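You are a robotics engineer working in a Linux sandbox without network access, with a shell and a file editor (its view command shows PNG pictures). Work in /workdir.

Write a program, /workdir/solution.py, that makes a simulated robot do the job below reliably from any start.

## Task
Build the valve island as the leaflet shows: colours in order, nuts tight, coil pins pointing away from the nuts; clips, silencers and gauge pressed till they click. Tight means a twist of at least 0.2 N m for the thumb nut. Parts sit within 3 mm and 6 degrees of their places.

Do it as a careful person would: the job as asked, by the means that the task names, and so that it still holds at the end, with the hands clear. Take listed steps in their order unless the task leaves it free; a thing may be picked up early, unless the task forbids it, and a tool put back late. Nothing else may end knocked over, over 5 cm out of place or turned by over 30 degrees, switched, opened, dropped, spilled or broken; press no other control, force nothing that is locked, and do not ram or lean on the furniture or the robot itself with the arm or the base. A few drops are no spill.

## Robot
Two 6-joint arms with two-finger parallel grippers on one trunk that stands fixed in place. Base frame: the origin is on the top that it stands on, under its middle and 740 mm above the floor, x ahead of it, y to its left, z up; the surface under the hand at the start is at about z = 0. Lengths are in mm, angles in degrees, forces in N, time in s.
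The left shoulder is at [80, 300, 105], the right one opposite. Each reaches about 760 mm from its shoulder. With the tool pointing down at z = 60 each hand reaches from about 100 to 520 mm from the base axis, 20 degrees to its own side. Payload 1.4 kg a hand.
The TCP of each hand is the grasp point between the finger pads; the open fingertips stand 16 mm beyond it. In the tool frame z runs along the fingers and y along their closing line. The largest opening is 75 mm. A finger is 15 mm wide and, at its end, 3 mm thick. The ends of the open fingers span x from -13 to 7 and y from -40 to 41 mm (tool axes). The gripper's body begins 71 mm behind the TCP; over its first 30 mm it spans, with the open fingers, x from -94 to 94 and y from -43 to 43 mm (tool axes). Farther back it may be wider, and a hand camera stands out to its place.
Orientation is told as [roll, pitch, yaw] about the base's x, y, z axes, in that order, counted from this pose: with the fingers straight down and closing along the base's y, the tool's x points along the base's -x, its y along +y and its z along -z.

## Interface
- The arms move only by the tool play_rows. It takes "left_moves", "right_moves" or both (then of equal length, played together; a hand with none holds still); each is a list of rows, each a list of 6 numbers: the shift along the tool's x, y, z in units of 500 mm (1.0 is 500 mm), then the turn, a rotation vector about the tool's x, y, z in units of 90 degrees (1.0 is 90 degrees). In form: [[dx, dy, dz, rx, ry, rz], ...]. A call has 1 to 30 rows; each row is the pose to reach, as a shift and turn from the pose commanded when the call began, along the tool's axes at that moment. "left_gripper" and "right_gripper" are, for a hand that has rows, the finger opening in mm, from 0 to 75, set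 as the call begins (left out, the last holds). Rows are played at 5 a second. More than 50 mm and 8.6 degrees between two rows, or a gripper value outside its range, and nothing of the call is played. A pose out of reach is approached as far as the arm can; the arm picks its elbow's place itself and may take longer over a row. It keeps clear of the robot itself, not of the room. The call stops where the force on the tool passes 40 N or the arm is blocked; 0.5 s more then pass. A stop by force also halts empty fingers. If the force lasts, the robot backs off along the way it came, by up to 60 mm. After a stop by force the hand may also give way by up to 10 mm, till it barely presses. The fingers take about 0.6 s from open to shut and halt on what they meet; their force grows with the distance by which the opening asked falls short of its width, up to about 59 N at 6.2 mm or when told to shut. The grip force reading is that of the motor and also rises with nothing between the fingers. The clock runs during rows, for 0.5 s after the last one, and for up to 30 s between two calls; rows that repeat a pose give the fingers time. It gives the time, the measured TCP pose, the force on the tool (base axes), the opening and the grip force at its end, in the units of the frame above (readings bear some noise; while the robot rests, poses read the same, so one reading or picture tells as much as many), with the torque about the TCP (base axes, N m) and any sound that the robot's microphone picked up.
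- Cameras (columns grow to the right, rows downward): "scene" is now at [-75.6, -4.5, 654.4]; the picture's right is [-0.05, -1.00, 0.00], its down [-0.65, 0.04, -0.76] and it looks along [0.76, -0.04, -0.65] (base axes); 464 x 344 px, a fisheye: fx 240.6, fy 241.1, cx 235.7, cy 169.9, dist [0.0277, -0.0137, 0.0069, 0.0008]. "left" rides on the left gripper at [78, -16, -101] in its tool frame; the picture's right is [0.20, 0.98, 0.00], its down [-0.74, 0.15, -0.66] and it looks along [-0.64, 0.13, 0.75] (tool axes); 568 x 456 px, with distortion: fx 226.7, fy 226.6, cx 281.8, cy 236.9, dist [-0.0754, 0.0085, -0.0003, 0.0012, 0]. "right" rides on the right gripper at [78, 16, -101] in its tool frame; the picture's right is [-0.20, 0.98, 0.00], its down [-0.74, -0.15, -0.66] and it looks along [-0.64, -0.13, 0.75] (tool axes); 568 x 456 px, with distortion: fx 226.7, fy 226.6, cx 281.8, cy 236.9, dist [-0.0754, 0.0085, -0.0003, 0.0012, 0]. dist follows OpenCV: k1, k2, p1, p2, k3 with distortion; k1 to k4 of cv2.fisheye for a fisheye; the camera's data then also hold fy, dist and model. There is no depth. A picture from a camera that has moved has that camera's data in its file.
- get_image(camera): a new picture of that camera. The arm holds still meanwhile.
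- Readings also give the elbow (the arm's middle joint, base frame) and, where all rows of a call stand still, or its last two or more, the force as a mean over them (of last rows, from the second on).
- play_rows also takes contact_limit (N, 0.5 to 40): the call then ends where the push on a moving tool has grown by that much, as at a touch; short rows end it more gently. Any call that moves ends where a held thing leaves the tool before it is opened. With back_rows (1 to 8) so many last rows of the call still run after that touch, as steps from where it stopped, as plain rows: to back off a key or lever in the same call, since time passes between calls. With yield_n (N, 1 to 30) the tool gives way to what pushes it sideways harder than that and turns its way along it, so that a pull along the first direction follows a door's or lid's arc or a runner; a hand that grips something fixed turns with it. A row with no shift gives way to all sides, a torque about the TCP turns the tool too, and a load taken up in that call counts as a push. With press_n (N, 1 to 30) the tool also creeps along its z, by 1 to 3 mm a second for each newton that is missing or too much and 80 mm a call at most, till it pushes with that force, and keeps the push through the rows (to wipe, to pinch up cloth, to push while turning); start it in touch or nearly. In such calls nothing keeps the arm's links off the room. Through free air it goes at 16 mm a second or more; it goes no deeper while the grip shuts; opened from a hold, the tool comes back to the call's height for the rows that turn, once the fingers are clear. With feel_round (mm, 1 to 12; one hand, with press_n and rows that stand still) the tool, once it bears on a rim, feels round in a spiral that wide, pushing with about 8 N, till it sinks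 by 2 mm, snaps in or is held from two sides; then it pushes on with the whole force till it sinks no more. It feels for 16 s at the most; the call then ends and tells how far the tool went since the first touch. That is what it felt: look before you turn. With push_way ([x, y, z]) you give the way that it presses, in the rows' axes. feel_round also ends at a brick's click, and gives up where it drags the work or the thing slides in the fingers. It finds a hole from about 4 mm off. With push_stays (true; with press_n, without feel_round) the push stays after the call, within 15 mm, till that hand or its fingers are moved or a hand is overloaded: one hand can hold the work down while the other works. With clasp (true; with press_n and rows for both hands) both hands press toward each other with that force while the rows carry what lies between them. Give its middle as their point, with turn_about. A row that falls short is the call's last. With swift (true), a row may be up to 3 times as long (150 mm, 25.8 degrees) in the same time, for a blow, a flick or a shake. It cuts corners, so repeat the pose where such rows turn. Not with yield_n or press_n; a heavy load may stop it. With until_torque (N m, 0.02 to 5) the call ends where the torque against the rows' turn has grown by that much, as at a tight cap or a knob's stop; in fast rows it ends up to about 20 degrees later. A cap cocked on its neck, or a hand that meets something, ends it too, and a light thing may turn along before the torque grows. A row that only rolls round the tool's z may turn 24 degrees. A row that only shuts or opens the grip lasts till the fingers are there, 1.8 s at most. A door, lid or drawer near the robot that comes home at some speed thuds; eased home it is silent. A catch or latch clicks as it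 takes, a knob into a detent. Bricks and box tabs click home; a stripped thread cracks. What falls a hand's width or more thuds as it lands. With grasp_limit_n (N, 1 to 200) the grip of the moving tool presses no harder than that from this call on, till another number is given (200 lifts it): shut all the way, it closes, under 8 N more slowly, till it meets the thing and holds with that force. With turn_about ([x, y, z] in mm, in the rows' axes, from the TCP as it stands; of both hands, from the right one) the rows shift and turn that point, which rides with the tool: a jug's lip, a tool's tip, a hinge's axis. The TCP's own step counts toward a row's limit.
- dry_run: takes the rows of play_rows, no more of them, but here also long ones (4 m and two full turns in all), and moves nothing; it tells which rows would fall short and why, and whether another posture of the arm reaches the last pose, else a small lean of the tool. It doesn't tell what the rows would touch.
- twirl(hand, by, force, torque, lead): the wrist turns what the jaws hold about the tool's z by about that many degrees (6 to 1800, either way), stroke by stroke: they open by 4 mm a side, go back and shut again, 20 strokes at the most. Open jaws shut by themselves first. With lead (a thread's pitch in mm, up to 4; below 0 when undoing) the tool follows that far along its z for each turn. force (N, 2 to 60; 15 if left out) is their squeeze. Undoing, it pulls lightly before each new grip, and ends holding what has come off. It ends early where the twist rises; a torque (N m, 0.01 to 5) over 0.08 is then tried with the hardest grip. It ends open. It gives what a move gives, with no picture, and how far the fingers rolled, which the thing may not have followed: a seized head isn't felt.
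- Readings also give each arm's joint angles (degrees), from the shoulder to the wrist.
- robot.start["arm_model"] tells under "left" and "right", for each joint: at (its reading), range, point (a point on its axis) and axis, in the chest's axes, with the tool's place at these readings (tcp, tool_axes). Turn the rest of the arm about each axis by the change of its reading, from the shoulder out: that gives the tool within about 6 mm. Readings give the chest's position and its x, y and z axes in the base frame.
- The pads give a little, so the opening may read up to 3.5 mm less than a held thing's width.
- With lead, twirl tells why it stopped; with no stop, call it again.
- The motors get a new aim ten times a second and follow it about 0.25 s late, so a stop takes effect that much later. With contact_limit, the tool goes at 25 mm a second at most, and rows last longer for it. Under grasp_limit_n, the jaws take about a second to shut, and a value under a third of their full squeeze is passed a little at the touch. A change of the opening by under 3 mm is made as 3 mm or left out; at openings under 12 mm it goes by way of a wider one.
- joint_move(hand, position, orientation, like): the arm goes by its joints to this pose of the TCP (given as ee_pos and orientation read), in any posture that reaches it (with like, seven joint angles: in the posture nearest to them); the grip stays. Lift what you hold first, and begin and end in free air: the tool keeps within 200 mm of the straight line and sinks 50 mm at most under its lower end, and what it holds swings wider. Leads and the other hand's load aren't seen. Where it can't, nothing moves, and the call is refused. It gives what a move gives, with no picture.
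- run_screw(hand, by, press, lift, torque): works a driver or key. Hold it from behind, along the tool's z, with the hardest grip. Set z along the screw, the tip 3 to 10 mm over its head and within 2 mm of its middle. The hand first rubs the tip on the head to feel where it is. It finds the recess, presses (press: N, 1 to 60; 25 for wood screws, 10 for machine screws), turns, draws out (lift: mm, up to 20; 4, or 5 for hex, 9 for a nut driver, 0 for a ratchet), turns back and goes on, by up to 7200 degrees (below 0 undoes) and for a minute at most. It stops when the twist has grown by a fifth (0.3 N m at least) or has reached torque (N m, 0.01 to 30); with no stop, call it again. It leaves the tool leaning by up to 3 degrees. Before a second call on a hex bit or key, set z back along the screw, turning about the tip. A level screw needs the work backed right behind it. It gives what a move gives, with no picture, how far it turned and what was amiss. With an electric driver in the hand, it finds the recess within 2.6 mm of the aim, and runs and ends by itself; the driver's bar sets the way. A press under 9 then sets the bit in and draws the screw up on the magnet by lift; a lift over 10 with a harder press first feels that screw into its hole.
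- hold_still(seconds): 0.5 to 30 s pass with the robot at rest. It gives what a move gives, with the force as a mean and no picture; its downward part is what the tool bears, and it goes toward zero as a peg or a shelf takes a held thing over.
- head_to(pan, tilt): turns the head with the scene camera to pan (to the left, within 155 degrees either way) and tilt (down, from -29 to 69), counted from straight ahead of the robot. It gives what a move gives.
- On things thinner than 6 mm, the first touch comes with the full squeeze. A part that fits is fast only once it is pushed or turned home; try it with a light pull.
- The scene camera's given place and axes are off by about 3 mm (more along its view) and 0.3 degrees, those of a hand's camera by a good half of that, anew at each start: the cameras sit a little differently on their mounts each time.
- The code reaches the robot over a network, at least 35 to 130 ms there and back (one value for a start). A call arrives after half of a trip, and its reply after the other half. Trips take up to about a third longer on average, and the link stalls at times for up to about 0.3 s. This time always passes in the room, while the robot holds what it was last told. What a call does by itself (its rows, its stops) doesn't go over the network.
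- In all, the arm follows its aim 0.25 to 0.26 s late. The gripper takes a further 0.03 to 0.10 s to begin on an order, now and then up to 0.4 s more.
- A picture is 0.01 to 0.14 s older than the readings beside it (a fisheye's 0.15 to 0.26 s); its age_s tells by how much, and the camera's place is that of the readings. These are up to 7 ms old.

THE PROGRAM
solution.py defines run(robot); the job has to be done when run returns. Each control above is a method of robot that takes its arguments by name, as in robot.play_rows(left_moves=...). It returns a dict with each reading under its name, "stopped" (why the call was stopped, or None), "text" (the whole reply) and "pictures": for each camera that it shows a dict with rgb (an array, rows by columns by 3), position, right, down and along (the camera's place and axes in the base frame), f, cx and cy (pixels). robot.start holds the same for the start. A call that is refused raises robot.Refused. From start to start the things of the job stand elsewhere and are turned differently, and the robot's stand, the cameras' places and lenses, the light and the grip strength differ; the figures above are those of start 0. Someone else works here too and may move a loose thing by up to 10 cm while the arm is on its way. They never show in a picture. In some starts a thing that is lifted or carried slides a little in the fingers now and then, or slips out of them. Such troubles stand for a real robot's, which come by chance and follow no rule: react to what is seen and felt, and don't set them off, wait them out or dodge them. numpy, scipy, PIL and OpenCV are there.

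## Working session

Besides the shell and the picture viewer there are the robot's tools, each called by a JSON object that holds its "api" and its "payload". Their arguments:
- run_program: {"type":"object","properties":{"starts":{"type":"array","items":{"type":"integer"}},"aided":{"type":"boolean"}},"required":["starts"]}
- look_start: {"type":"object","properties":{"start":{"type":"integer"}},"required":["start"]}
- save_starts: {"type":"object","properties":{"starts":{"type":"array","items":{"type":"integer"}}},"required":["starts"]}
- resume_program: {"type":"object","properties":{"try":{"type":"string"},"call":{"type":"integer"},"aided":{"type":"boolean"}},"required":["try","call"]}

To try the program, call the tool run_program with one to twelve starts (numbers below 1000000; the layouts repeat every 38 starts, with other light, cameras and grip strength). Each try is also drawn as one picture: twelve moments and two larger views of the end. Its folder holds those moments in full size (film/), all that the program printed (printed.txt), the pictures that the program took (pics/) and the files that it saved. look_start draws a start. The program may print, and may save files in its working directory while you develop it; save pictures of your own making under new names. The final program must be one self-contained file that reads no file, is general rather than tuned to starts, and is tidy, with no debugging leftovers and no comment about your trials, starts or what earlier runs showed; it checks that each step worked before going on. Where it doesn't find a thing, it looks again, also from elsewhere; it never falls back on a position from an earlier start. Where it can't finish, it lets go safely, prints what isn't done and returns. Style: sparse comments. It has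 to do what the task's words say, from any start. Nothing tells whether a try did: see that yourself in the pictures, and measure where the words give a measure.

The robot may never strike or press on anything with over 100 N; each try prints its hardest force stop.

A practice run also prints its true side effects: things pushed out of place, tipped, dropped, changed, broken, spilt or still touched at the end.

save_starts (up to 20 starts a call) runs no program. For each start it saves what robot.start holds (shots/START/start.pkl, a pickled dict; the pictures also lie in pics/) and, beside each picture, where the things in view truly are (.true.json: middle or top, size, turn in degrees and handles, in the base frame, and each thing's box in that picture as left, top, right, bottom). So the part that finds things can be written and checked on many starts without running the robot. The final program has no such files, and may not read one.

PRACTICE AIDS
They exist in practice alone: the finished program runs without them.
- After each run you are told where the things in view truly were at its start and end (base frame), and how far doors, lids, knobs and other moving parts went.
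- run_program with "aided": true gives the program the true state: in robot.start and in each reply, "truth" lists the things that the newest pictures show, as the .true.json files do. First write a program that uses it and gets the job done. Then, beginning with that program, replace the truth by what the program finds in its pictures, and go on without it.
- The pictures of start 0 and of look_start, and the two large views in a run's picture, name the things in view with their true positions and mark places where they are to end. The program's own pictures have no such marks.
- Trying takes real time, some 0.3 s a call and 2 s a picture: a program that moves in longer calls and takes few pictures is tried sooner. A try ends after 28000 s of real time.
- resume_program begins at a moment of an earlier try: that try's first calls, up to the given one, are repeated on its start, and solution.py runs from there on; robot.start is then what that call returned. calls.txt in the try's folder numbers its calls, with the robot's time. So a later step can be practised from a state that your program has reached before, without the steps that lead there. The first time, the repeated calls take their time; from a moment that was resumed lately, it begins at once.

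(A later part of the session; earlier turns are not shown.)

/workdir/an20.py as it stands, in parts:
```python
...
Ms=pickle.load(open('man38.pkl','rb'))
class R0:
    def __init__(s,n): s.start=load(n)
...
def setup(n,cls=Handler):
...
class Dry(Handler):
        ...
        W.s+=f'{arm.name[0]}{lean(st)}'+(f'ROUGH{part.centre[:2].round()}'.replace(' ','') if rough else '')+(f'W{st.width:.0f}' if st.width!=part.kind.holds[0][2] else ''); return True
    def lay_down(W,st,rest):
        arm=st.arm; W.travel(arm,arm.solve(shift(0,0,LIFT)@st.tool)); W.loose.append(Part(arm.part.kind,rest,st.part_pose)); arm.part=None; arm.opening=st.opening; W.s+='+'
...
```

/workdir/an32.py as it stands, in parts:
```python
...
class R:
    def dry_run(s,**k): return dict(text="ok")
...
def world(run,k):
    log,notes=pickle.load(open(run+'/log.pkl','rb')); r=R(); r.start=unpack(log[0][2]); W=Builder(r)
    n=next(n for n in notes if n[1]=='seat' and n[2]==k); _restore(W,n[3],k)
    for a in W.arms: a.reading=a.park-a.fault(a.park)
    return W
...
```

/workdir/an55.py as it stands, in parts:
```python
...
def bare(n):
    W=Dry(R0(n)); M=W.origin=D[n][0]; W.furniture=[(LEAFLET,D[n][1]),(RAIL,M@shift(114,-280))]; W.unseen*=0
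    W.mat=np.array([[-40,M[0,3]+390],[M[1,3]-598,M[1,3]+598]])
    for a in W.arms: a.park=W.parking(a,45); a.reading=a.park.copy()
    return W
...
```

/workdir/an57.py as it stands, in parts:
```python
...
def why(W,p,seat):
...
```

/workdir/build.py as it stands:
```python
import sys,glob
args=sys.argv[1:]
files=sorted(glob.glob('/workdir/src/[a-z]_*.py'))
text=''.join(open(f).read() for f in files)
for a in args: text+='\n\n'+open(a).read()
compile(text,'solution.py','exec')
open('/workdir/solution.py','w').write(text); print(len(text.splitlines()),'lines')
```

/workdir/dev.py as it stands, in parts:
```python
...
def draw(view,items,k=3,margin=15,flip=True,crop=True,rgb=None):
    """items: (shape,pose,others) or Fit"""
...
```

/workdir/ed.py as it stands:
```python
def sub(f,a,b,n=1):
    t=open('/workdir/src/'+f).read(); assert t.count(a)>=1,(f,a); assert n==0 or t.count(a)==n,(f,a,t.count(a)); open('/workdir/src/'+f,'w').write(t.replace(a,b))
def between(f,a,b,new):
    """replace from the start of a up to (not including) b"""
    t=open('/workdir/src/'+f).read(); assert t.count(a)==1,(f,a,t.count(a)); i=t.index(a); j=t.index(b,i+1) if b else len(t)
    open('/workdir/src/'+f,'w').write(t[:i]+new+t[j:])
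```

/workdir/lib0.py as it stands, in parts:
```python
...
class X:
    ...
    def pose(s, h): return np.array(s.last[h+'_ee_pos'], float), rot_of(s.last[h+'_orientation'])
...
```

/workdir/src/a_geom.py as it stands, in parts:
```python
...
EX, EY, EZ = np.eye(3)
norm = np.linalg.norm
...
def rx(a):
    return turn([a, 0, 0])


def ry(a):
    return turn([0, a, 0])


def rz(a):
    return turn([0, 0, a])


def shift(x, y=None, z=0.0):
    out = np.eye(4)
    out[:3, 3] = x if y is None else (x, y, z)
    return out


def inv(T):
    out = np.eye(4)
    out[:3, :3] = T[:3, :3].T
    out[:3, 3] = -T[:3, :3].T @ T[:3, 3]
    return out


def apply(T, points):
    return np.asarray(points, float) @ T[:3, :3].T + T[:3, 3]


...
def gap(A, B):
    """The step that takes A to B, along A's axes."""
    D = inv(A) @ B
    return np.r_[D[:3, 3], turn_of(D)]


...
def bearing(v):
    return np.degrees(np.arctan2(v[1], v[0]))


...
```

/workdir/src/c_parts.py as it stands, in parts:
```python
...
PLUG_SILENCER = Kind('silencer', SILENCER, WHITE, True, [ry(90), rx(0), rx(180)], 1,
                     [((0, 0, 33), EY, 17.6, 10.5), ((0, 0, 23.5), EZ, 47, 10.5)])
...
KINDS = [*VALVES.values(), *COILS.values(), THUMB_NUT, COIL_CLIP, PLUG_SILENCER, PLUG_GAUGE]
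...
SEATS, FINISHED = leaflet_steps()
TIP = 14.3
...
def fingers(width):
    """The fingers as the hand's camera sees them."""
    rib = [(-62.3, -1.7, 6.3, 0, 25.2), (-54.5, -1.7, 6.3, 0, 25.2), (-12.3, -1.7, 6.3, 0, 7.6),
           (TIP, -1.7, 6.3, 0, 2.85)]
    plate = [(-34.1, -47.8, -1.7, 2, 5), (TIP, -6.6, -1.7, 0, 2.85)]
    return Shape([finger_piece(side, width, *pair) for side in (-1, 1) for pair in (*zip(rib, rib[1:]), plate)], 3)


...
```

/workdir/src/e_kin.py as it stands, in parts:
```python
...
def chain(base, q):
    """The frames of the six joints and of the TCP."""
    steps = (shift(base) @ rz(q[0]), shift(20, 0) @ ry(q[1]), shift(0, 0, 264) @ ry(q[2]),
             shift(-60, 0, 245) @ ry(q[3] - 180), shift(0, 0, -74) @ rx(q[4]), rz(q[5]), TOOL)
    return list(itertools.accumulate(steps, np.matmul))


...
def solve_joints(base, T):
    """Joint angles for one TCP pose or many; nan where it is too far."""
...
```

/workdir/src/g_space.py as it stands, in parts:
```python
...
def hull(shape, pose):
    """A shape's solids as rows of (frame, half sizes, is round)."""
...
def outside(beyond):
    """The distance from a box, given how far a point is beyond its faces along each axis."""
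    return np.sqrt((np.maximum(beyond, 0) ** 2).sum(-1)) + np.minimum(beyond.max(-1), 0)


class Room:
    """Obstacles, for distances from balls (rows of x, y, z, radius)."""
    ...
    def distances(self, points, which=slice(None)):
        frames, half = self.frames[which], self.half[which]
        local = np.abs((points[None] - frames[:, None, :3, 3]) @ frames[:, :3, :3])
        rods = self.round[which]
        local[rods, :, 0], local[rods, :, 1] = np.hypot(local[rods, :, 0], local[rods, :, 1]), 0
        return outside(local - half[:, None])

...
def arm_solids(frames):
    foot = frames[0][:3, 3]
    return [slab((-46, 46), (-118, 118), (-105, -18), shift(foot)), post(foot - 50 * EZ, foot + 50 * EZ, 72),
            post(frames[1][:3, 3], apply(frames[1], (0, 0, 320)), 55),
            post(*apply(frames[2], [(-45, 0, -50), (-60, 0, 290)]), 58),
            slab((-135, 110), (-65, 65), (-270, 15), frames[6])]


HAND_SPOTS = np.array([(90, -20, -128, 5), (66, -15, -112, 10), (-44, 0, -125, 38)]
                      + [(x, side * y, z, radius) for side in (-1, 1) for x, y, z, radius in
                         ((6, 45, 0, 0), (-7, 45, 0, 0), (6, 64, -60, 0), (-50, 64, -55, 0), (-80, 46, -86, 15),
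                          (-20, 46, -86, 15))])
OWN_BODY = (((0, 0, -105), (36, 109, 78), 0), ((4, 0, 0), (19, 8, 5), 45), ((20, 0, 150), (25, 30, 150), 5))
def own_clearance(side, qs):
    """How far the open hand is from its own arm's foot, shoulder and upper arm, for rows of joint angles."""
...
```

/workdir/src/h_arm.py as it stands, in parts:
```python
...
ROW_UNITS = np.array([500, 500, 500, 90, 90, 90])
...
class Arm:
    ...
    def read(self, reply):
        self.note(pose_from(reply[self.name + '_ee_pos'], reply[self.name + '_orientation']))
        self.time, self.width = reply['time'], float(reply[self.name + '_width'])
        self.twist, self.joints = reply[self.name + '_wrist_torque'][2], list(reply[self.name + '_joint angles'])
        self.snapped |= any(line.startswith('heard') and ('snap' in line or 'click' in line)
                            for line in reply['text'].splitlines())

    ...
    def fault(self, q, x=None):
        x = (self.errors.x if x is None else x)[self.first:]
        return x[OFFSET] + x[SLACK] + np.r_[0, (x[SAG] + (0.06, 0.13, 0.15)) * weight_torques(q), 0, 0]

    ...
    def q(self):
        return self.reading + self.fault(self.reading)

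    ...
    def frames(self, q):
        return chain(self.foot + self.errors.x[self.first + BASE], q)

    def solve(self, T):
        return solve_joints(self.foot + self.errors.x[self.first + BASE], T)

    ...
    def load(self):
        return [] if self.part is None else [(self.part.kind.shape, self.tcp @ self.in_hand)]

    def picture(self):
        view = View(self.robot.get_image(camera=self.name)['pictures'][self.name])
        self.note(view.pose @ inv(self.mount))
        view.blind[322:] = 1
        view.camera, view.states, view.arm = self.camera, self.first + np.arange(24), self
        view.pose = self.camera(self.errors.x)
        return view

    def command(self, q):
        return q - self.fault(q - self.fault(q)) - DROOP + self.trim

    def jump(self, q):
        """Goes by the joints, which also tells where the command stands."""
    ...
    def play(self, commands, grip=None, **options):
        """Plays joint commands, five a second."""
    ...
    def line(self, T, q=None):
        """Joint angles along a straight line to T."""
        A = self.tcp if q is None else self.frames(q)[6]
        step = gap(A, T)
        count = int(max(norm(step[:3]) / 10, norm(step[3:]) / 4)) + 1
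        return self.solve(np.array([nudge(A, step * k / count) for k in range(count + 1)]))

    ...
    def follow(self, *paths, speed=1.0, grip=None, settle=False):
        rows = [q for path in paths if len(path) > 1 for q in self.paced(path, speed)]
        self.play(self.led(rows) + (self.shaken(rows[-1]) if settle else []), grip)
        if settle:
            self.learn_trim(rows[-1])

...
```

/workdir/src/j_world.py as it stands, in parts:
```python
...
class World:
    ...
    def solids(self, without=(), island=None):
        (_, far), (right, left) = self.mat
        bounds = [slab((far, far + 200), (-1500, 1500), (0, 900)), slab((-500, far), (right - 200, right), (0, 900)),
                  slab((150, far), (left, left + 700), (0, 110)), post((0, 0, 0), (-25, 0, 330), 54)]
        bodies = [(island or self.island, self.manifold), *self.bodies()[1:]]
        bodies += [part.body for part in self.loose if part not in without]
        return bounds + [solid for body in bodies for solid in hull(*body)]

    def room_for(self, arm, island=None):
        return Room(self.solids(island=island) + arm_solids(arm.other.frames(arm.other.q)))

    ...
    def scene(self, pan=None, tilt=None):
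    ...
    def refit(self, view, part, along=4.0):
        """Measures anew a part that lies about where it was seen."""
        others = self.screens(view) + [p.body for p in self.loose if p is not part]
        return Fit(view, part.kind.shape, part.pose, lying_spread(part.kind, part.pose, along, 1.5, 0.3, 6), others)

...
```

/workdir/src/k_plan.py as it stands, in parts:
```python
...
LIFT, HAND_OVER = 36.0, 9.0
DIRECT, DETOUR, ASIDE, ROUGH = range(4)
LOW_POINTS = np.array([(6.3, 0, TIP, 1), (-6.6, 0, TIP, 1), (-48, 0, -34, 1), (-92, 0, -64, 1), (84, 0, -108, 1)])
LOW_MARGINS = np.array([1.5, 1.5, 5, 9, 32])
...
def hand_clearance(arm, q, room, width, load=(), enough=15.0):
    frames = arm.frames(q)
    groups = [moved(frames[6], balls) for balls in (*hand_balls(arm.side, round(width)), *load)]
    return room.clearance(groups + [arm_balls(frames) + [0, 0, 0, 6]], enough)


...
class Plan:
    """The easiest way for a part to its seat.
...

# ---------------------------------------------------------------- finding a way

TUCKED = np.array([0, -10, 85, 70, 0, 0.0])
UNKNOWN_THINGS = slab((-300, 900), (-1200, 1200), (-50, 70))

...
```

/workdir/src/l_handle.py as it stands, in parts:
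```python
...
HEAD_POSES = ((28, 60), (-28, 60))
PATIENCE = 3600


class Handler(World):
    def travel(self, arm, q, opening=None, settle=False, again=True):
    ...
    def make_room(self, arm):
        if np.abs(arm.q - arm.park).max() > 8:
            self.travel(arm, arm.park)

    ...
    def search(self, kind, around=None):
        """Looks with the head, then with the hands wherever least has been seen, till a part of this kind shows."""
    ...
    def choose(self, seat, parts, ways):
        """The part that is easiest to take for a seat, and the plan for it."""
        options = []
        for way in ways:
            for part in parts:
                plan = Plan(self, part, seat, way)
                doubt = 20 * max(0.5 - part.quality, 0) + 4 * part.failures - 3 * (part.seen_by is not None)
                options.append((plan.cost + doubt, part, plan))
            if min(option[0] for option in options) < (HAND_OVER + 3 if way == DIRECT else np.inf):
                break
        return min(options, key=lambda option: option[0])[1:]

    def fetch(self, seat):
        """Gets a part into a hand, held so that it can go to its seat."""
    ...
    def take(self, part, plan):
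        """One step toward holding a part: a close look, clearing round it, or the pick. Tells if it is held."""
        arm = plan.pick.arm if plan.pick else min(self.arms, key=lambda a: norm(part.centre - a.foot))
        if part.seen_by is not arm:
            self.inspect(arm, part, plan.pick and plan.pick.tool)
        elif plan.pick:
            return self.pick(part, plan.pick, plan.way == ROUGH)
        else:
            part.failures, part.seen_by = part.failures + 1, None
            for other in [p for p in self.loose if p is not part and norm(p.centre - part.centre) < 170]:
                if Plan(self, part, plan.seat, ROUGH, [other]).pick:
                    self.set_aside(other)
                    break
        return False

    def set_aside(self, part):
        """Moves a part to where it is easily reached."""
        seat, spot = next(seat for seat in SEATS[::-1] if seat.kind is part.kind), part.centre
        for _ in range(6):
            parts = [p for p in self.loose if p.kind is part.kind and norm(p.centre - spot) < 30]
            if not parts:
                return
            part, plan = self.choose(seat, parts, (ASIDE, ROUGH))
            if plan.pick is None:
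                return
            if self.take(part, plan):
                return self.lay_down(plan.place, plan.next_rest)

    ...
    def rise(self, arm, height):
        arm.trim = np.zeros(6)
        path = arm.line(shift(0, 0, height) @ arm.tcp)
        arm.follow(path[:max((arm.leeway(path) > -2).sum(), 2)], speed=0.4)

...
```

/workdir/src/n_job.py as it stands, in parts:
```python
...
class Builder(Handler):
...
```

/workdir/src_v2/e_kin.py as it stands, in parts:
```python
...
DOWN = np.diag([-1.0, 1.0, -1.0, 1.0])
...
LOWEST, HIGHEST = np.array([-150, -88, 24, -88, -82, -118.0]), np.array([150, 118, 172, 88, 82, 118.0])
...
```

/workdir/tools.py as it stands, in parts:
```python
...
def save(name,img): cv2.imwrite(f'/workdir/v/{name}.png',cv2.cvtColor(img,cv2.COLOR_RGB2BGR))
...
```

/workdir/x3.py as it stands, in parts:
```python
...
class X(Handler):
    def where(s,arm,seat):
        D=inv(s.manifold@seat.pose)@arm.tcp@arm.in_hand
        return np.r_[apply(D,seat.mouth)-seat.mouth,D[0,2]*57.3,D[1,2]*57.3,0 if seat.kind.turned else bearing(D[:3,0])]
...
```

```bash
cd /workdir; sed -i 's/^class R0:/class R0:\n    Refused=KeyError/' an20.py; python an57.py L12 39 46 129 166 178 247 1018 1051 1056 1119 1127 1176 225 1143 1144 2>&1 | awk '!/^   /{n=0} {if(n++<3)print}'; cat an53.py | head -60
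```

```text
clip 0 [   4.  -355.     6.6]
   left q [-95.  65.  39.  31.   1.   1.] lim 14.6 J3 own 227.4 lean -45 w 20 room -60.8 -60.8
   left q [-93.  68.  33.  35. -12. -12.] lim 9.4 J3 own 216.8 lean -45 w 20 room -52.5 -52.5
39 clip 0 [   5. -342.    7.] yaw 33 [292.   7. 431. 509.]
   left q [-94.  60.  48.  27.  -5.  -5.] lim 24.4 J3 own 240.1 lean -45 w 20 room -51.7 -51.7
   left q [-96.  60.  48.  27.   7.   7.] lim 23.9 J3 own 244.0 lean -45 w 20 room -63.8 -63.8
46 gauge 1 [ 130. -329.   21.] yaw -20 [143.  10. 317. 377.]
   left q [-87.  67.  31.  41.  22.  23.] lim 7.2 J3 own 228.8 lean -45 w 42 room -44.1 -44.1
   left q [ -91.   74.   20.   64.   22. -137.] lim -18.9 J6 own 197.2 lean 30 w 42 room -54.8 -54.8
129 black coil 0 [ 127. -320.   15.] yaw -132 [158.  10. 301. 385.]
   left q [-81.  52.  62.  22. -11. -11.] lim 37.7 J3 own 251.5 lean -45 w 28.0 room -18.6 -21.8
   left q [-85.  53.  60.  22.   4.   4.] lim 35.9 J3 own 252.1 lean -45 w 44.2 room -30.6 -37.1
166 silencer 0 [130. 326.   9.] yaw 130 [247.  10. 609. 403.]
   left q [ 41.  10. 138.  67.  -6.   9.] lim 21.3 J4 own -0.5 lean 35 w 47.0 room 4.4 0.7
   left q [ 41.  10. 138.  67.  -6.   9.] lim 21.3 J4 own -0.5 lean 35 w 47.0 room 4.4 0.7
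178 silencer 0 [ 143. -327.    9.] yaw 163 [148.  20. 285. 371.]
   left q [-88.  59.  49.  33.  24.  26.] lim 24.7 J3 own 238.3 lean -45 w 17.6 room -42.2 -42.2
   left q [-87.  67.  30.  48.  21.  28.] lim 6.4 J3 own 217.3 lean -40 w 17.6 room -41.2 -41.2
247 silencer 0 [ 130. -365.    9.] yaw 31 [148.   9. 305. 377.]
   left q [-84.  73.  22.  40.   1.   1.] lim -2.0 J3 own 204.5 lean -45 w 47.0 room -29.2 -29.6
   left q [-84.  73.  22.  40.   1.   1.] lim -2.0 J3 own 204.5 lean -45 w 47.0 room -29.2 -29.6
1018 silencer 0 [ 133. -337.    9.] yaw 41 [155.  15. 294. 373.]
   left q [-83.  58.  52.  25.  -1.  -1.] lim 27.7 J3 own 246.1 lean -45 w 47.0 room -24.1 -30.5
   left q [-83.  58.  52.  25.  -1.  -1.] lim 27.7 J3 own 246.1 lean -45 w 47.0 room -24.1 -30.5
1051 silencer 0 [ 126. -343.    9.] yaw -102 [215.  14. 310. 402.]
   left q [-85.  65.  39.  31.   5.   5.] lim 15.3 J3 own 230.2 lean -45 w 17.6 room -36.4 -36.4
   left q [-83.  65.  39.  31.  -5.  -5.] lim 15.3 J3 own 226.4 lean -45 w 17.6 room -25.5 -25.5
1056 gauge 1 [ 134. -338.   21.] yaw 31 [177.  15. 287. 376.]
   left q [-78.  63.  39.  38. -24. -26.] lim 15.1 J3 own 222.5 lean -45 w 42 room -8.6 -15.0
   left q [-74.  72.  23.  64. -23. 134.] lim -15.5 J6 own 197.2 lean 30 w 42 room 13.8 8.8
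1119 silencer 0 [ 130. -303.    9.] yaw 137 [146.   7. 325. 366.]
   left q [-84.  46.  74.  15.   4.   4.] lim 50.1 J3 own 260.2 lean -45 w 17.6 room -23.2 -23.2
   left q [-87.  47.  71.  18.  14.  14.] lim 47.2 J3 own 256.3 lean -45 w 17.6 room -27.9 -27.9
1127 gauge 1 [ 155. -286.   21.] yaw -150 [313.  28. 288. 425.]
   left q [-76.  53.  57.  31. -26. -29.] lim 33.4 J3 own 239.8 lean -45 w 42 room -0.0 -2.9
   left q [-77.  58.  45.  43. -23. -30.] lim 21.0 J3 own 217.1 lean -40 w 42 room -3.8 -9.0
1176 silencer 0 [ 130. -339.    9.] yaw 134 [290.   9. 300. 430.]
   left q [-84.  56.  56.  23.   2.   2.] lim 32.4 J3 own 250.9 lean -45 w 17.6 room -28.2 -28.2
   left q [-86.  57.  53.  26.  12.  12.] lim 29.4 J3 own 247.7 lean -45 w 17.6 room -39.5 -39.5
225 silencer 0 [ 644. -505.    9.] yaw -124 [262. 539. 142.  25.]
   right q [-26.  60.  45.  40.  31.  37.] lim 21.5 J3 own 228.9 lean -45 w 17.6 room -8.0 -8.0
   right q [-25.  69.  27.  54.  27.  38.] lim 3.0 J3 own 194.2 lean -40 w 17.6 room 3.5 3.5
1143 gauge 1 [613.   2.  21.] yaw 37 [218. 530. 437.  21.]
   left q [-32.  65.  35.  40.  23.  25.] lim 11.4 J3 own 232.9 lean -45 w 42 room -13.9 -13.9
   left q [ -36.   71.   26.   62.   22. -135.] lim -17.3 J6 own 201.4 lean 30 w 42 room -13.1 -13.1
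1144 silencer 0 [ 64. 169.   9.] yaw -170 [204.  18. 469. 444.]
   left q [-113.   19.  126.   69.   12.  -18.] lim 19.3 J4 own -0.1 lean 35 w 17.6 room -59.2 -59.2
   left q [-112.   14.  128.   66.   11.  -20.] lim 21.9 J4 own -0.8 lean 30 w 17.6 room -58.4 -58.4
from an20 import *
out=[];D={}
for n in range(38):
    W=setup(n,Dry); D[n]=(W.origin,W.furniture[0][1],[(KINDS.index(p.kind),p.rest,p.pose,p.quality) for p in W.loose])
    B=W.bodies(); rooms=[Room(hull(*b)) for b in (B[0],B[1],B[3],B[4])]
    for p in W.loose:
        if p.quality<1: continue
        pts=apply(p.pose,p.kind.shape.rims[::2,0])*(1,1,0)+2*EZ
        oth=Room([s for o in W.loose if o is not p and o.quality==1 for s in hull(*o.body)])
        out.append([n,KINDS.index(p.kind),*p.centre[:2],p.centre[1]-W.origin[1,3]]+[r.distances(pts).min() for r in rooms+[oth]])
pickle.dump(D,open('lay.pkl','wb'))
A=np.array(out); print('x',np.percentile(A[:,2],[0,1,99,100]),'dy',np.percentile(A[:,4],[0,1,99,100]))
for j,nm in enumerate('manifold stand rail leaflet other'.split()): print(nm,np.sort(A[:,5+j])[[0,1,2,4,8,16,32]].round())
print([ (inv(D[n][0])@D[n][1])[:2,3].round().astype(int).tolist() for n in range(38)])
save('a',plot([(-A[A[:,1]==k,4],A[A[:,1]==k,2]) for k in range(9) if (A[:,1]==k).any()],900,600))
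```

```bash
cd /workdir; cat > an58.py <<'E'
"""tip reach near the right foot"""
from an55 import *
W=bare(3); arm=W.arms[1]; room=Room(W.solids())
Rs=np.array([rz(y)@ry(l)@rx(r)@DOWN for y in range(-180,180,10) for l in range(-50,61,5) for r in (-24,-12,0,12,24)])
tag=[(y,l,r) for y in range(-180,180,10) for l in range(-50,61,5) for r in (-24,-12,0,12,24)]
for x,y in [(4,-355),(5,-342),(8,-300),(-10,-340),(112,-300),(120,-300),(130,-300),(140,-300),(150,-300),(112,-340),(120,-340),(130,-340),(140,-340),(112,-370),(120,-370),(130,-370),(60,-415),(60,-185),(60,-169),(120,-250)]:
    s=''
    for rolls in (0,12,24):
        T=shift(x,y,4)@Rs@shift(0,0,-12); q=arm.solve(T); ok=(T[:,2]@LOW_POINTS[2:].T>LOW_MARGINS[2:]).all(1)&(np.abs([t[2] for t in tag])<=rolls)
        lim=np.nan_to_num(np.minimum(q-LOWEST,HIGHEST-q),nan=-99).min(1); own=own_clearance(-1,np.nan_to_num(q)); sc=np.where(ok,np.minimum(lim*2+4,own),-99); i=sc.argmax()
        s+=' | %5.1f %s'%(sc[i],tag[i])
    print(x,y,s, 'room %.0f'%hand_clearance(arm,q[i],room,30),q[i].round())
E
python an58.py; cat logs/a20_*.txt | sort -n | tail -20
```

```text
4 -355  |  -1.4 (-160, 30, 0) |   7.6 (-170, 25, -12) |  11.9 (-180, 20, -24) room 9 [-140.    5.  139.   67.   -6.  -37.]
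5 -342  |  -8.5 (-160, 35, 0) |   6.0 (-170, 20, -12) |  10.1 (-180, 20, -24) room 8 [-143.    3.  141.   66.   -8.  -35.]
8 -300  | -11.4 (140, 35, 0) | -11.2 (130, 35, -12) |  -5.8 (-180, 5, -24) room 0 [-147.  -19.  152.   65.  -17.  -35.]
-10 -340  |  -4.8 (-150, 35, 0) |   6.4 (-160, 35, -12) |  17.7 (-170, 20, -24) room 15 [-140.    5.  139.   65.  -11.  -29.]
112 -300  | -10.6 (-30, 25, 0) |  -0.1 (-30, 30, -12) |   9.3 (-20, 25, -24) room 5 [ 10.   4. 143.  66.  -9. -27.]
120 -300  |  -4.3 (-40, 30, 0) |   4.6 (-30, 20, -12) |  14.1 (-30, 30, -24) room 11 [  1.  11. 139.  67.  -7. -27.]
130 -300  |   3.2 (-40, 20, 0) |  12.8 (-40, 35, -12) |  22.7 (-30, 30, -24) room 15 [  1.  13. 137.  68.  -7. -27.]
140 -300  |  10.8 (-50, 35, 0) |  22.8 (-40, 35, -12) |  29.0 (-30, 30, -24) room 15 [  1.  15. 134.  68.  -7. -27.]
150 -300  |  19.8 (-50, 35, 0) |  30.7 (-40, 35, -12) |  37.9 (-40, 30, -24) room 15 [ -5.  16. 132.  69.  -4. -30.]
112 -340  | -10.1 (30, 25, 0) |  -1.2 (30, 30, 12) |   7.3 (20, 30, 24) room 6 [-20.  11. 139.  68.   1.  33.]
120 -340  |  -6.6 (40, 30, 0) |   1.0 (40, 35, 12) |  11.4 (30, 30, 24) room 11 [-12.  12. 138.  68.  -0.  36.]
130 -340  |  -0.4 (-50, 35, 0) |   6.8 (-50, 35, -12) |  19.3 (30, 30, 24) room 15 [-12.  14. 136.  68.   0.  35.]
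140 -340  |   7.0 (-50, 35, 0) |  16.8 (-50, 35, -12) |  24.8 (30, 30, 24) room 15 [-11.  15. 133.  69.   0.  35.]
112 -370  |   0.8 (20, 30, 0) |   9.3 (10, 30, 12) |  17.1 (10, 30, 24) room 7 [-33.  15. 134.  69.  -1.  37.]
120 -370  |   3.2 (30, 35, 0) |  14.6 (20, 35, 12) |  24.5 (10, 30, 24) room 15 [-32.  16. 133.  69.  -0.  36.]
130 -370  |   6.7 (30, 30, 0) |  19.5 (30, 35, 12) |  31.4 (10, 25, 24) room 15 [-33.  13. 133.  69.   2.  38.]
60 -415  |  12.0 (-90, 35, 0) |  12.0 (-90, 35, 0) |  12.0 (-90, 35, 0) room -15 [-90.  19. 126.  69.  -0.   0.]
60 -185  |  12.0 (90, 35, 0) |  12.0 (90, 35, 0) |  12.0 (90, 35, 0) room -32 [ 90.  19. 126.  69.  -0.   0.]
60 -169  |  25.6 (90, 35, 0) |  25.6 (90, 35, 0) |  25.6 (90, 35, 0) room -34 [ 90.  22. 122.  71.  -0.   0.]
120 -250  |  10.8 (-10, 25, 0) |  23.9 (-10, 35, -12) |  23.9 (-10, 35, -12) room 15 [ 17.  13. 137.  67.   4. -22.]
3 31s 0:l-40W10+l-10 3:l20W10+r-10
4 31s 
5 46s 
6 27s 11:r-35W44+r-10
7 47s 3:l-10W10+r-10 10:r40W44+l-20
8 25s 
9 25s 
10 27s 
11 27s 11:r10W44+r-10
12 33s 2:l0W10+r-10 15:!no_clip_could_be_picked_up[4.-355.]
13 43s 
14 52s 
15 44s 
16 47s 
17 45s 
18 50s 11:r-10W44+r-10 15:r34ROUGH[133.-316.]+r-10
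19 46s 0:l-30W10+r-10 14:r-39ROUGH[608.-585.]+r-10
20 37s 10:r-45W44+l-40
21 39s 3:r-10W10+r-10 17:r10W47+r25
22 34s 3:l-10W10+l-10 17:l0W47+r25
```

```bash
cd /workdir; PYTHONPATH=. python - <<'E'
from ed import *
sub('k_plan.py','''

# ---------------------------------------------------------------- finding a way
''','''

def shoves(world, arm, part):
    """Strokes of the shut fingers that push a part into the open, the best first: tool pose, and the way it goes."""
    beside, whole = Room(world.solids([part]) + arm_solids(arm.other.frames(arm.other.park))), world.room_for(arm)
    spots, centre = apply(part.pose, part.kind.shape.rims[::3, 0]), part.centre
    angles = np.array(list(itertools.product(range(0, 360, 10), range(-50, 51, 10), range(-24, 25, 12))))
    turns = np.array([rz(yaw) @ ry(lean) @ rx(roll) @ DOWN @ shift(0, 0, -TIP) for yaw, lean, roll in angles])
    options = []
    for way, length in itertools.product((rz(a)[:3, 0] for a in range(0, 360, 15)), (55, 30)):
        end = centre + length * way
        swept = np.concatenate([spots + share * length * way for share in (0.3, 0.6, 1)])
        if beside.distances(swept + EZ).min() < 0.5 or not (end[:2] > world.mat[:, 0] + 30).all():
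            continue
        worth = min(beside.distances(end[None]).min(), 60) - 0.4 * abs(norm((end - arm.foot)[:2]) - 300)
        start = centre + (((spots - centre) @ way).min() - 11) * way + (spots[:, 2].min() + 6 - centre[2]) * EZ
        T, stroke = shift(start) @ turns, (length + 6) * way
        qs = np.array([arm.solve(shift(d) @ T) for d in (LIFT * EZ, 0 * EZ, stroke / 2, stroke, stroke + LIFT * EZ)])
        leeway = arm.leeway(qs).min(0) - 99 * (T[:, 2] @ LOW_POINTS.T < LOW_MARGINS).any(1)
        ease = np.minimum(leeway, 8) * 3 - np.abs(angles[:, 1:]).sum(1) / 10
        options += [(worth + ease[k], qs[:, k], T[k], stroke) for k in np.argsort(-ease)[:40] if leeway[k] > 0.5]
    for _, qs, T, stroke in sorted(options, key=lambda option: -option[0]):
        if all(hand_clearance(arm, q, whole if k < 2 else beside, 0) > 1.5 for k, q in enumerate(qs)):
            yield T, stroke


# ---------------------------------------------------------------- finding a way
''')
between('l_handle.py',"            for other in [p for p in self.loose if p is not part and norm","    def set_aside",'''            near = [p for p in self.loose if p is not part and norm(p.centre - part.centre) < 170]
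            other = next((p for p in near if Plan(self, part, plan.seat, ROUGH, [p]).pick), None)
            if other and part.failures < 3:
                self.set_aside(other)
            elif part.quality > 0.5:
                self.shove(arm, part)
        return False

    def shove(self, arm, part):
        """Pushes a part that can't be gripped where it lies a little way with the shut fingers."""
        self.make_room(arm.other)
        for T, stroke in itertools.islice(shoves(self, arm, part), 1):
            self.travel(arm, arm.solve(shift(0, 0, LIFT) @ T), 0.0, settle=True)
            T = shift((self.refit(arm.picture(), part).pose - part.pose)[:3, 3] * (1, 1, 0)) @ T
            arm.follow(arm.line(T), speed=0.25, settle=True)
            arm.follow(arm.line(shift(stroke) @ T), speed=0.1)
            part.pose = shift(0.85 * stroke) @ part.pose
            self.rise(arm, LIFT)

''')
sub('l_handle.py','''                options.append((plan.cost + doubt, part, plan))
            if min(option[0] for option in options) < (HAND_OVER + 3 if way == DIRECT else np.inf):
''','''                options.append((min(plan.cost, NO_WAY) + doubt, part, plan))
            if any(cost < (HAND_OVER + 3 if way == DIRECT else np.inf) and plan.pick for cost, _, plan in options):
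''')
sub('l_handle.py',"PATIENCE = 3600\n","PATIENCE, NO_WAY = 3600, 70\n")
E
python - <<'E'
t=open('/workdir/an20.py').read()
t=t.replace("    def lay_down(W","""    def shove(W,arm,part):
        t0=time.time()
        for T,stroke in itertools.islice(shoves(W,arm,part),1):
            W.travel(arm,arm.solve(shift(0,0,LIFT)@T),0.1); arm.opening=0.1; part.pose=shift(.85*stroke)@part.pose; q=arm.solve(shift(stroke+LIFT*EZ)@T); arm.reading=q-arm.fault(q); W.s+='SHOVE!%d,%d(%.0fs)'%(*stroke[:2],time.time()-t0)
    def lay_down(W""")
open('/workdir/an20.py','w').write(t)
E
python an55.py 39 46 129 166 178 247 1018 1051 1056 1119 1127 1176 225 1143 1144 2>&1 | cut -c1-220; cat logs/a20_*.txt | sort -n | tail -16
```

```text
BAD 39 n 37 M [ 348. -143.] 15 clip r0 [   5. -342.] yaw 33 d [292.   7. 431. 509.] r 70 | !no clip could be picked up 22s
ok  46 n 19 M [ 354. -232.] 18 gauge r1 [ 130. -329.] yaw -20 d [143.  10. 317. 377.] r 76 |SHOVE!0,36(6s)r40ROUGH[130.-298.]+r-10 13s
ok  129 n 21 M [ 351. -136.] 11 black coil r0 [ 127. -320.] yaw -132 d [158.  10. 301. 385.] r 70 |SHOVE!9,34(5s)r40ROUGH[135.-291.]W44+r-10 12s
ok  166 n 35 M [345. -33.] 17 silencer r0 [130. 326.] yaw 130 d [247.  10. 609. 403.] r 75 |SHOVE!15,-58(4s)l35W47+l35 9s
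ok  178 n 21 M [ 351. -136.] 17 silencer r0 [ 143. -327.] yaw 163 d [148.  20. 285. 371.] r 87 |SHOVE!30,-52(5s)r30+r35 11s
ok  247 n 11 M [ 348. -244.] 17 silencer r0 [ 130. -365.] yaw 31 d [148.   9. 305. 377.] r 95 |SHOVE!30,52(4s)r30W47+r25 9s
ok  1018 n 33 M [ 350. -140.] 16 silencer r0 [ 133. -337.] yaw 41 d [155.  15. 294. 373.] r 82 |SHOVE!15,58(5s)r35W47+r25 10s
ok  1051 n 3 M [348. -38.] 17 silencer r0 [ 126. -343.] yaw -102 d [215.  14. 310. 402.] r 79 |SHOVE!0,-61(4s)r25ROUGH[126.-395.]+r35 7s
ok  1056 n 25 M [352. -92.] 18 gauge r1 [ 134. -338.] yaw 31 d [177.  15. 287. 376.] r 83 |SHOVE!15,58(6s)r40ROUGH[147.-288.]+r-10 12s
BAD 1119 n 32 M [ 351. -240.] 17 silencer r0 [ 130. -303.] yaw 137 d [146.   7. 325. 366.] r 70 |SHOVE!-9,-34(5s) !no silencer could be picked up 52s
ok  1127 n 4 M [352. 160.] 18 gauge r1 [ 155. -286.] yaw -150 d [313.  28. 288. 425.] r 96 |SHOVE!15,58(7s)r35+r25 11s
ok  1176 n 17 M [347.  59.] 17 silencer r0 [ 130. -339.] yaw 134 d [290.   9. 300. 430.] r 80 |SHOVE!30,52(3s)r30+r25 7s
BAD 225 n 32 M [ 351. -240.] 16 silencer r0 [ 644. -505.] yaw -124 d [262. 539. 142.  25.] r 619 | !no silencer could be picked up 46s
ok  1143 n 11 M [ 348. -244.] 18 gauge r1 [613.   2.] yaw 37 d [218. 530. 437.  21.] r 628 |SHOVE!25,25(2s)SHOVE!15,58(2s)l-45ROUGH[648.73.]+r25 13s
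BAD 1144 n 17 M [347.  59.] 17 silencer r0 [ 64. 169.] yaw -170 d [204.  18. 469. 444.] r 131 |SHOVE!-52,-30(5s) !the left hand gets no view 22s
18 50s 11:r-10W44+r-10 15:r34ROUGH[133.-316.]+r-10
19 46s 0:l-30W10+r-10 14:r-39ROUGH[608.-585.]+r-10
20 37s 10:r-45W44+l-40
21 39s 3:r-10W10+r-10 17:r10W47+r25
22 34s 3:l-10W10+l-10 17:l0W47+r25
23 32s 2:l0W10+r-10 11:r0W44+r-10
24 27s 16:r-35W47+r30
25 37s 
26 44s 16:r-10W47+r25 17:r-40ROUGH[481.-677.]+r35
27 62s 2:l-40W10+r-10 9:r10W44+r-10 17:r20W47+r35
28 55s 10:r-25W44+r-10 16:r-45ROUGH[645.-497.]+r25
29 52s 3:l-45W10+r-10 17:r-30W47+r35
30 49s 11:r-40W44+r-10 15:r10ROUGH[142.-300.]+r-10
31 57s 10:r20ROUGH[65.-426.]+r-10
32 74s 10:r5W44+r-10
34 68s 10:r40W44+r-15 15:r35ROUGH[113.-244.]+r-10
```

```bash
cd /workdir; cat > an59.py <<'E'
from an55 import *
W=setup(12,Dry); p=min(W.loose,key=lambda p:norm(p.centre[:2]-(4,-355))); W.loose=[q for q in W.loose if q.kind in KINDS[6:]]; W.island=SEATS[15].island
print([(q.kind.name,q.centre[:2].round()) for q in W.loose]); W.loose=[q for q in W.loose if q is p or q.kind is not p.kind]
for T,s in itertools.islice(shoves(W,W.arms[1],p),3): print(s.round(),W.arms[1].solve(T).round(),W.arms[1].leeway(W.arms[1].solve(T)))
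try: W.fetch(SEATS[15])
except Exception as e: print(e)
print(W.s)
E
python an59.py; cat logs/a20_*.txt | sort -n | tail -5; python - <<'E'
import json,glob
t=json.load(open(glob.glob('/workdir/shots/12/pics/*scene.true.json')[0]))
for x in (t if isinstance(t,list) else t.get('things',t)): print({k:v for k,v in x.items() if k in('name','centre','size')})
E
```

```text
[('clip', array([ 133., -387.])), ('clip', array([ 467., -600.])), ('clip', array([ 207., -348.])), ('clip', array([   4., -355.])), ('gauge', array([ 476., -447.]))]
[ 0. 36.  0.] [-140.   16.  131.   71.   -1.  -34.] 7.247237865794533
no clip could be picked up
SHOVE!0,36(1s)
31 57s 10:r20ROUGH[65.-426.]+r-10
32 74s 10:r5W44+r-10
33 87s 10:r25W44+r-10 11:r-10W44+r-10 16:!no_silencer_could_be_picked_up[496.-488.]
34 68s 10:r40W44+r-15 15:r35ROUGH[113.-244.]+r-10
36 43s 3:r10W10+r-10
{'name': 'blue pilot valve', 'centre': [171.0, -217.0, 35.0], 'size': [76.0, 32.0, 69.0]}
{'name': 'black valve coil', 'centre': [191.0, -442.0, 15.0], 'size': [44.0, 28.0, 30.0]}
{'name': 'silver pilot valve', 'centre': [286.0, 303.0, 35.0], 'size': [76.0, 32.0, 69.0]}
{'name': 'green valve coil', 'centre': [118.0, -531.0, 15.0], 'size': [44.0, 28.0, 30.0]}
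{'name': 'red pilot valve', 'centre': [48.0, -112.0, 35.0], 'size': [76.0, 32.0, 69.0]}
{'name': 'green valve coil', 'centre': [428.0, -309.0, 15.0], 'size': [44.0, 28.0, 30.0]}
{'name': 'silver pilot valve', 'centre': [411.0, 97.0, 35.0], 'size': [76.0, 32.0, 69.0]}
{'name': 'black valve coil', 'centre': [165.0, -660.0, 15.0], 'size': [44.0, 28.0, 30.0]}
{'name': 'thumb nut', 'centre': [224.0, 222.0, 9.0], 'size': [26.0, 26.0, 18.0]}
{'name': 'coil clip', 'centre': [133.0, -387.0, 7.0], 'size': [20.0, 20.0, 14.0]}
{'name': 'thumb nut', 'centre': [236.0, 54.0, 9.0], 'size': [26.0, 26.0, 18.0]}
{'name': 'coil clip', 'centre': [467.0, -600.0, 7.0], 'size': [20.0, 20.0, 14.0]}
{'name': 'thumb nut', 'centre': [336.0, 124.0, 9.0], 'size': [26.0, 26.0, 18.0]}
{'name': 'coil clip', 'centre': [207.0, -348.0, 7.0], 'size': [20.0, 20.0, 14.0]}
{'name': 'thumb nut', 'centre': [324.0, 26.0, 9.0], 'size': [26.0, 26.0, 18.0]}
{'name': 'coil clip', 'centre': [4.0, -355.0, 7.0], 'size': [20.0, 20.0, 14.0]}
```

```bash
cd /workdir; cat an52.py | head -40; ls -la self.pkl; grep -l "self.pkl" *.py; cat > an60.py <<'E'
from an55 import *
W=setup(33,Dry); print(W.origin[:2,3],[(p.kind.name,p.centre[:2].round(),round(p.quality,2)) for p in W.loose if p.kind in KINDS[7:]], W.furniture[1][1][:2,3])
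v=W.scene(); save('a',draw(v,[p.body for p in W.loose if p.kind is PLUG_SILENCER]+[W.furniture[1]],k=4,margin=30))
E
python an60.py
```

```text
from an25 import *
import re
pole=Room(hull(STAND,np.eye(4))[2:4])
for run in sorted(glob.glob('runs/013_start*')):
    try: log,notes=getlog(run)
    except Exception: continue
    for i,h,c,q,o,a in commands(log):
        s=1 if h=='left' else -1
        if 'out of reach' in o['text']:
            m=re.search(r'[^\n]*out of reach[^\n]*',o['text'])[0]; r=int(re.search(r'row (\d+)',m)[1])
            print(run[5:],i,h,m[50:170])
            for qq in c[r-1:r+1]:
                fr=chain(np.array([60,300*s,105.]),qq); g=[moved(fr[6],b) for b in hand_balls(s,50)]
                print('    ',qq.round(),'own',own_clearance(s,qq[None]).round(),'pole',[round(pole.clearance([b],500)) for b in g+[arm_balls(fr)]],'tcp',fr[6][:3,3].round(),'cam',apply(fr[6],(88,-18*s,-120)).round())
-rw-r--r-- 1 agent agent 191539 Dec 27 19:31 self.pkl
an33.py
an34.py
an35.py
an36.py
an44.py
an45.py
[ 350.39 -139.61] [('silencer', array([ 496., -488.]), 1.0)] [ 467.49 -419.15]
```

View /workdir/v/a.png

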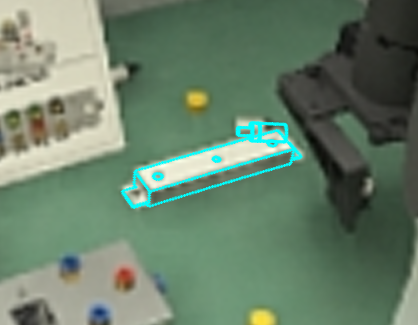

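```bash
cd /workdir; cat > an60.py <<'E'
from an57 import *
W=setup(33,Dry); p=[p for p in W.loose if p.kind is PLUG_SILENCER][0]; print(bearing(p.pose[:3,2]),Room(hull(*W.furniture[1])).distances(apply(p.pose,p.kind.shape.rims[:,0])).min()); W.loose=[p]; W.island=SEATS[16].island
why(W,p,SEATS[16])
try: W.fetch(SEATS[16])
except Exception as e: print(e)
print(W.s)
E
python an60.py; cat an44.py | head -50; cat an33.py | head -40
```

```text
-114.00000000000001 1.5826107134714014
   right q [-16.  35.  87.  36. -35. -55.] lim 47.3 J5 own 243.6 lean -40 w 17.6 room -5.0 -6.0
   right q [-31.  34.  86.  41.  30.  56.] lim 47.3 J4 own 240.2 lean -35 w 17.6 room -8.0 -8.9
   right q [-33.  33.  90.  36.  35.  56.] lim 47.1 J5 own 244.5 lean -40 w 17.6 room -8.9 -9.3
   right q [-17.  37.  83.  42. -30. -55.] lim 46.3 J4 own 237.9 lean -35 w 17.6 room -4.9 -5.2
SHOVE!30,52(1s)r-10+r30
from dev import *
from scipy.optimize import least_squares
B,F=pickle.load(open('self.pkl','rb'))
B=[b for b in B if b[1][2]>110]; F=[f for f in F if f[1][2]>118]
def prep(L):
    out=[]
    for s,q in L:
        q=q*(s,1,1,1,s,s); fr=chain(np.array([0,0,105.]),q); out.append([fr[6],inv(fr[0])@fr[6],inv(fr[1])@fr[6]])
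    return np.array(out)[...,:3,:]
TB,TF=prep(B),prep(F); print(len(B),len(F))
def rbox(P,c,h):
    b=np.abs(P-c)-h; return norm(np.maximum(b,0),axis=-1)+np.minimum(b.max(-1),0)
names='cx cy cz cr  bx by bz br  fr pr mr  ax ay az  fh frr  ux ur u0 uy sy sr'.split()
p0=np.array([84,-17,-108,24, 40,-8,-105,18, 0,18,42, 38,102,50, 135,40, 0,34,0,0,15,40.]); s=np.array([15,15,15,10,20,20,20,10,10,10,10,20,20,40,40,15,10,10,30,10,15,15.])
fing=np.array([(x,sg*(37.5+y),z) for sg in(-1,1) for x,y,z in [(6,0,14),(-6,3,14),(6,3,14),(6,8,-12),(-29,8,-12),(6,25,-55),(-48,5,-34),(-78,10,-55)]])
palm=np.array([(x,y,-86) for x in(-80,-44,-8) for y in(-30,30)]); mot=np.array([(-44,0,-125),(-44,0,-166)])
def dist(p,T,full=False):
    H=np.r_[[p[:3]],[p[4:7]],fing,palm,mot]; R=np.r_[p[3],p[7],[p[8]]*len(fing),[p[9]]*6,[p[10]]*2]
    P=np.swapaxes(T@np.c_[H,np.ones(len(H))].T,-1,-2); a,b,c=P[:,0],P[:,1],P[:,2]
    rr=np.hypot(a[...,0],a[...,1])
    d=np.stack([rbox(a,0,p[11:14]),np.hypot(rr,np.maximum(a[...,2]-p[14]+p[15],0))-p[15],
       np.sqrt((c[...,0]-p[16])**2+np.maximum(np.abs(c[...,1])-abs(p[19]),0)**2+np.minimum(c[...,2]-p[18],0)**2)-p[17],
       np.sqrt(c[...,0]**2+np.maximum(np.abs(c[...,1])-p[20],0)**2+c[...,2]**2)-p[21]],1)-R
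    return d if full else d.reshape(len(T),-1).min(1)
if __name__=='__main__':
  best=None; rng=np.random.default_rng(0)
  for trial in range(5):
    f=lambda p: np.r_[dist(p,TB),np.minimum(dist(p,TF),0),(p-p0)/s]
    r=least_squares(f,p0+rng.normal(size=len(p0))*s*.6*(trial>0),loss='soft_l1',f_scale=2,max_nfev=30)
    if best is None or r.cost<best.cost: best=r
    print(round(r.cost),end=' ',flush=True)
  p=best.x; print(); print(dict(zip(names,p.round().tolist())))
  d=dist(p,TB); print(np.percentile(d,[0,2,10,25,50,75,90,95,98,99,100]).round(1),np.sort(dist(p,TF))[:8])
  D=dist(p,TB,True); print(np.bincount(D.reshape(len(d),-1).argmin(1),minlength=D[0].size).reshape(D[0].shape))
  for k in np.argsort(-d)[:8]: print(d[k].round(0),B[k][0],B[k][1].round(0),TB[k,0,:,3].round())
from dev import *
import re
D=pickle.load(open('runs/012_start0/dry.pkl','rb'))
B=[];F=[]
for n,q,t in D:
    side=1 if n=='left' else -1
    m=re.search(r"\(row (\d+): the arm would meet the robot's body; short by ([\d.]+)",t)
    if m and int(m[1])>3:
        k=int(m[1])-2; f=min(float(m[2])/6,1.5); B.append((side,q[k]+(q[k-1]-q[k])*f))
        F+= [(side,q[j]) for j in range(0,k-3,4)]
    elif 'every row' in t: F.append((side,q[-1]))
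print(len(B),len(F))
def feats(side,q):
    foot=np.array([60,300.*side,105]); fr=chain(foot,q); g=[moved(fr[6],b) for b in hand_balls(side,50)]
    body=g[2]; cam=body[-1:]; palm=body[:len(PALM)]; motor=body[len(PALM):len(PALM)+3]; ab=arm_balls(fr)
    up=Room([post(fr[1][:3,3],fr[2][:3,3],34)]); ft=Room([post((60,300*side,0),(60,300*side,135),40)]); pole=Room(hull(STAND,np.eye(4))[2:4])
    return [r.clearance([b],500) for r in (up,ft) for b in (cam,palm,motor,g[1])]+[pole.clearance([body,ab],500),*fr[6][:3,3],*q]
X=np.array([feats(*b) for b in B]); Y=np.array([feats(*b) for b in F])
names='up-cam up-palm up-motor up-fing ft-cam ft-palm ft-motor ft-fing pole'.split()
for j,n in enumerate(names): print(n,np.percentile(X[:,j],[0,10,25,50,75,90,100]).round(0),'free min',np.sort(Y[:,j])[:4].round(0))
m=X[:,:9].min(1); print(np.percentile(m,[0,10,25,50,75,90,95,98,100]),np.bincount(X[:,:9].argmin(1)))
pickle.dump((B,F),open('self.pkl','wb'))
```

```bash
cd /workdir; cat > an58.py <<'E'
"""tip reach near the right foot"""
from an55 import *
W=bare(3); arm=W.arms[1]; room=Room(W.solids())
tag=np.array([(y,l,r) for y in range(-180,180,5) for l in range(-50,61,5) for r in range(-42,43,6)])
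Rs=np.array([rz(y)@ry(l)@rx(r)@DOWN for y,l,r in tag])
H0=HAND_SPOTS.copy()
def detail(q):
    fr=chain(np.zeros(3),q*(-1,1,1,1,-1,-1)); P=apply(fr[6],HAND_SPOTS[:,:3]); out=[]
    for k,(m,h,r) in enumerate(OWN_BODY):
        L=P if k==0 else apply(inv(fr[k-1]),P); d=outside(np.abs(L-m)-h)-r-HAND_SPOTS[:,3]; out.append('%.0f#%d'%(d.min(),d.argmin()))
    return out
for shut in (0,37.5):
  HAND_SPOTS[:]=H0; f=[3,4,5,6,9,10,11,12]; HAND_SPOTS[f,1]-=np.sign(HAND_SPOTS[f,1])*shut
  for x,y,z in [(4,-355,3),(4,-334,6),(8,-300,6),(112,-300,6)]:
    s=''
    for rolls in (12,24,42):
        T=shift(x,y,z)@Rs@shift(0,0,-TIP); q=arm.solve(T); ok=(T[:,2]@LOW_POINTS[2:].T>LOW_MARGINS[2:]).all(1)&(np.abs(tag[:,2])<=rolls)
        lim=np.nan_to_num(np.minimum(q-LOWEST,HIGHEST-q),nan=-99).min(1); own=own_clearance(-1,np.nan_to_num(q)); sc=np.where(ok,np.minimum(lim*2+4,own),-99); i=sc.argmax()
        s+=' | %5.1f %s %s'%(sc[i],tag[i],detail(q[i]))
    print(x,y,s,q[i].round())
E
python an58.py
```

```text
4 -355  |   9.6 [-175   15  -12] ['11#3', '10#11', '20#11'] |  12.6 [-180   20  -24] ['13#3', '18#11', '13#11'] |  19.2 [165  20 -42] ['19#3', '25#9', '24#11'] [-139.   20.  132.   73.   -9.  -52.]
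4 -334  |   3.2 [-175   10  -12] ['11#3', '4#1', '9#14'] |   9.9 [-180   20  -24] ['13#3', '14#11', '11#11'] |  14.0 [170  25 -42] ['14#3', '23#9', '19#11'] [-142.   20.  134.   73.  -12.  -44.]
8 -300  |  -9.8 [145  30   0] ['-8#9', '3#1', '-9#1'] |  -3.7 [175   5 -24] ['10#9', '-2#14', '-4#14'] |   7.5 [175  20 -42] ['7#3', '12#11', '13#11'] [-143.   12.  142.   69.  -19.  -42.]
112 -300  |   1.1 [-30  30 -12] ['1#9', '13#1', '1#1'] |  11.1 [-25  35 -24] ['13#9', '28#1', '11#1'] |  19.2 [-20  30 -36] ['19#9', '25#11', '19#11'] [ 18.  16. 138.  70. -13. -33.]Traceback (most recent call last):
  File "/workdir/an58.py", line 13, in <module>
    HAND_SPOTS[:]=H0; f=[3,4,5,6,9,10,11,12]; HAND_SPOTS[f,1]-=np.sign(HAND_SPOTS[f,1])*shut
                                              ^^^^^^^^^^^^^^^^^^^^^^^^^^^^^^^^^^^^^^^^^^^^^^
numpy._core._exceptions._UFuncOutputCastingError: Cannot cast ufunc 'subtract' output from dtype('float64') to dtype('int64') with casting rule 'same_kind'
```

```bash
cd /workdir; cat > x5.py <<'E'
import re
def run(robot):
    W = Builder(robot); arm = W.arms[1]
    cases = [((4,-355,3),(-175,15,-12)),((4,-334,6),(-180,20,-24)),((4,-355,3),(-160,30,0)),((112,-300,6),(-30,30,-12)),((120,-340,6),(30,30,24)),((130,-300,6),(-40,20,0)),((130,-340,6),(-50,35,0)),((120,-250,6),(-10,25,0))]
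    out = {}
    for h, group in ((-120, cases[:3]), (-10, cases[3:])):
        for q in (TUCKED + (-60, 0, 0, 0, 0, 0), TUCKED + (h, 0, 0, 0, 0, 0)): arm.jump(q)
        for opening in (75, 33, 0):
            arm.play([arm.command(arm.q)] * 6, opening)
            for p, (y, l, r) in group:
                T = shift(*p) @ rz(y) @ ry(l) @ rx(r) @ DOWN @ shift(0, 0, -TIP); way = np.array([np.sign(p[0] - 60), 0, 0])
                Ts = [shift(150 * way + 100 * EZ) @ T, shift(80 * way) @ T] + [shift(d * way) @ T for d in np.arange(40, -41, -3)]
                t = robot.dry_run(right_moves=[(gap(arm.aim, X) / ROW_UNITS).tolist() for X in Ts])['text']
                m = re.search(r"row (\d+): ([^;]*); short by ([\d.]+)", t)
                own = own_clearance(-1, solve_joints(arm.foot, np.array(Ts)))
                out.setdefault((p, y, l, r), []).append((int(m[1]), m[2][-12:], m[3], round(own[int(m[1]) - 1])) if m else t[:60])
    for k, v in out.items(): print(k, v)
E
python build.py x5.py
```

```text
2365 lines
```

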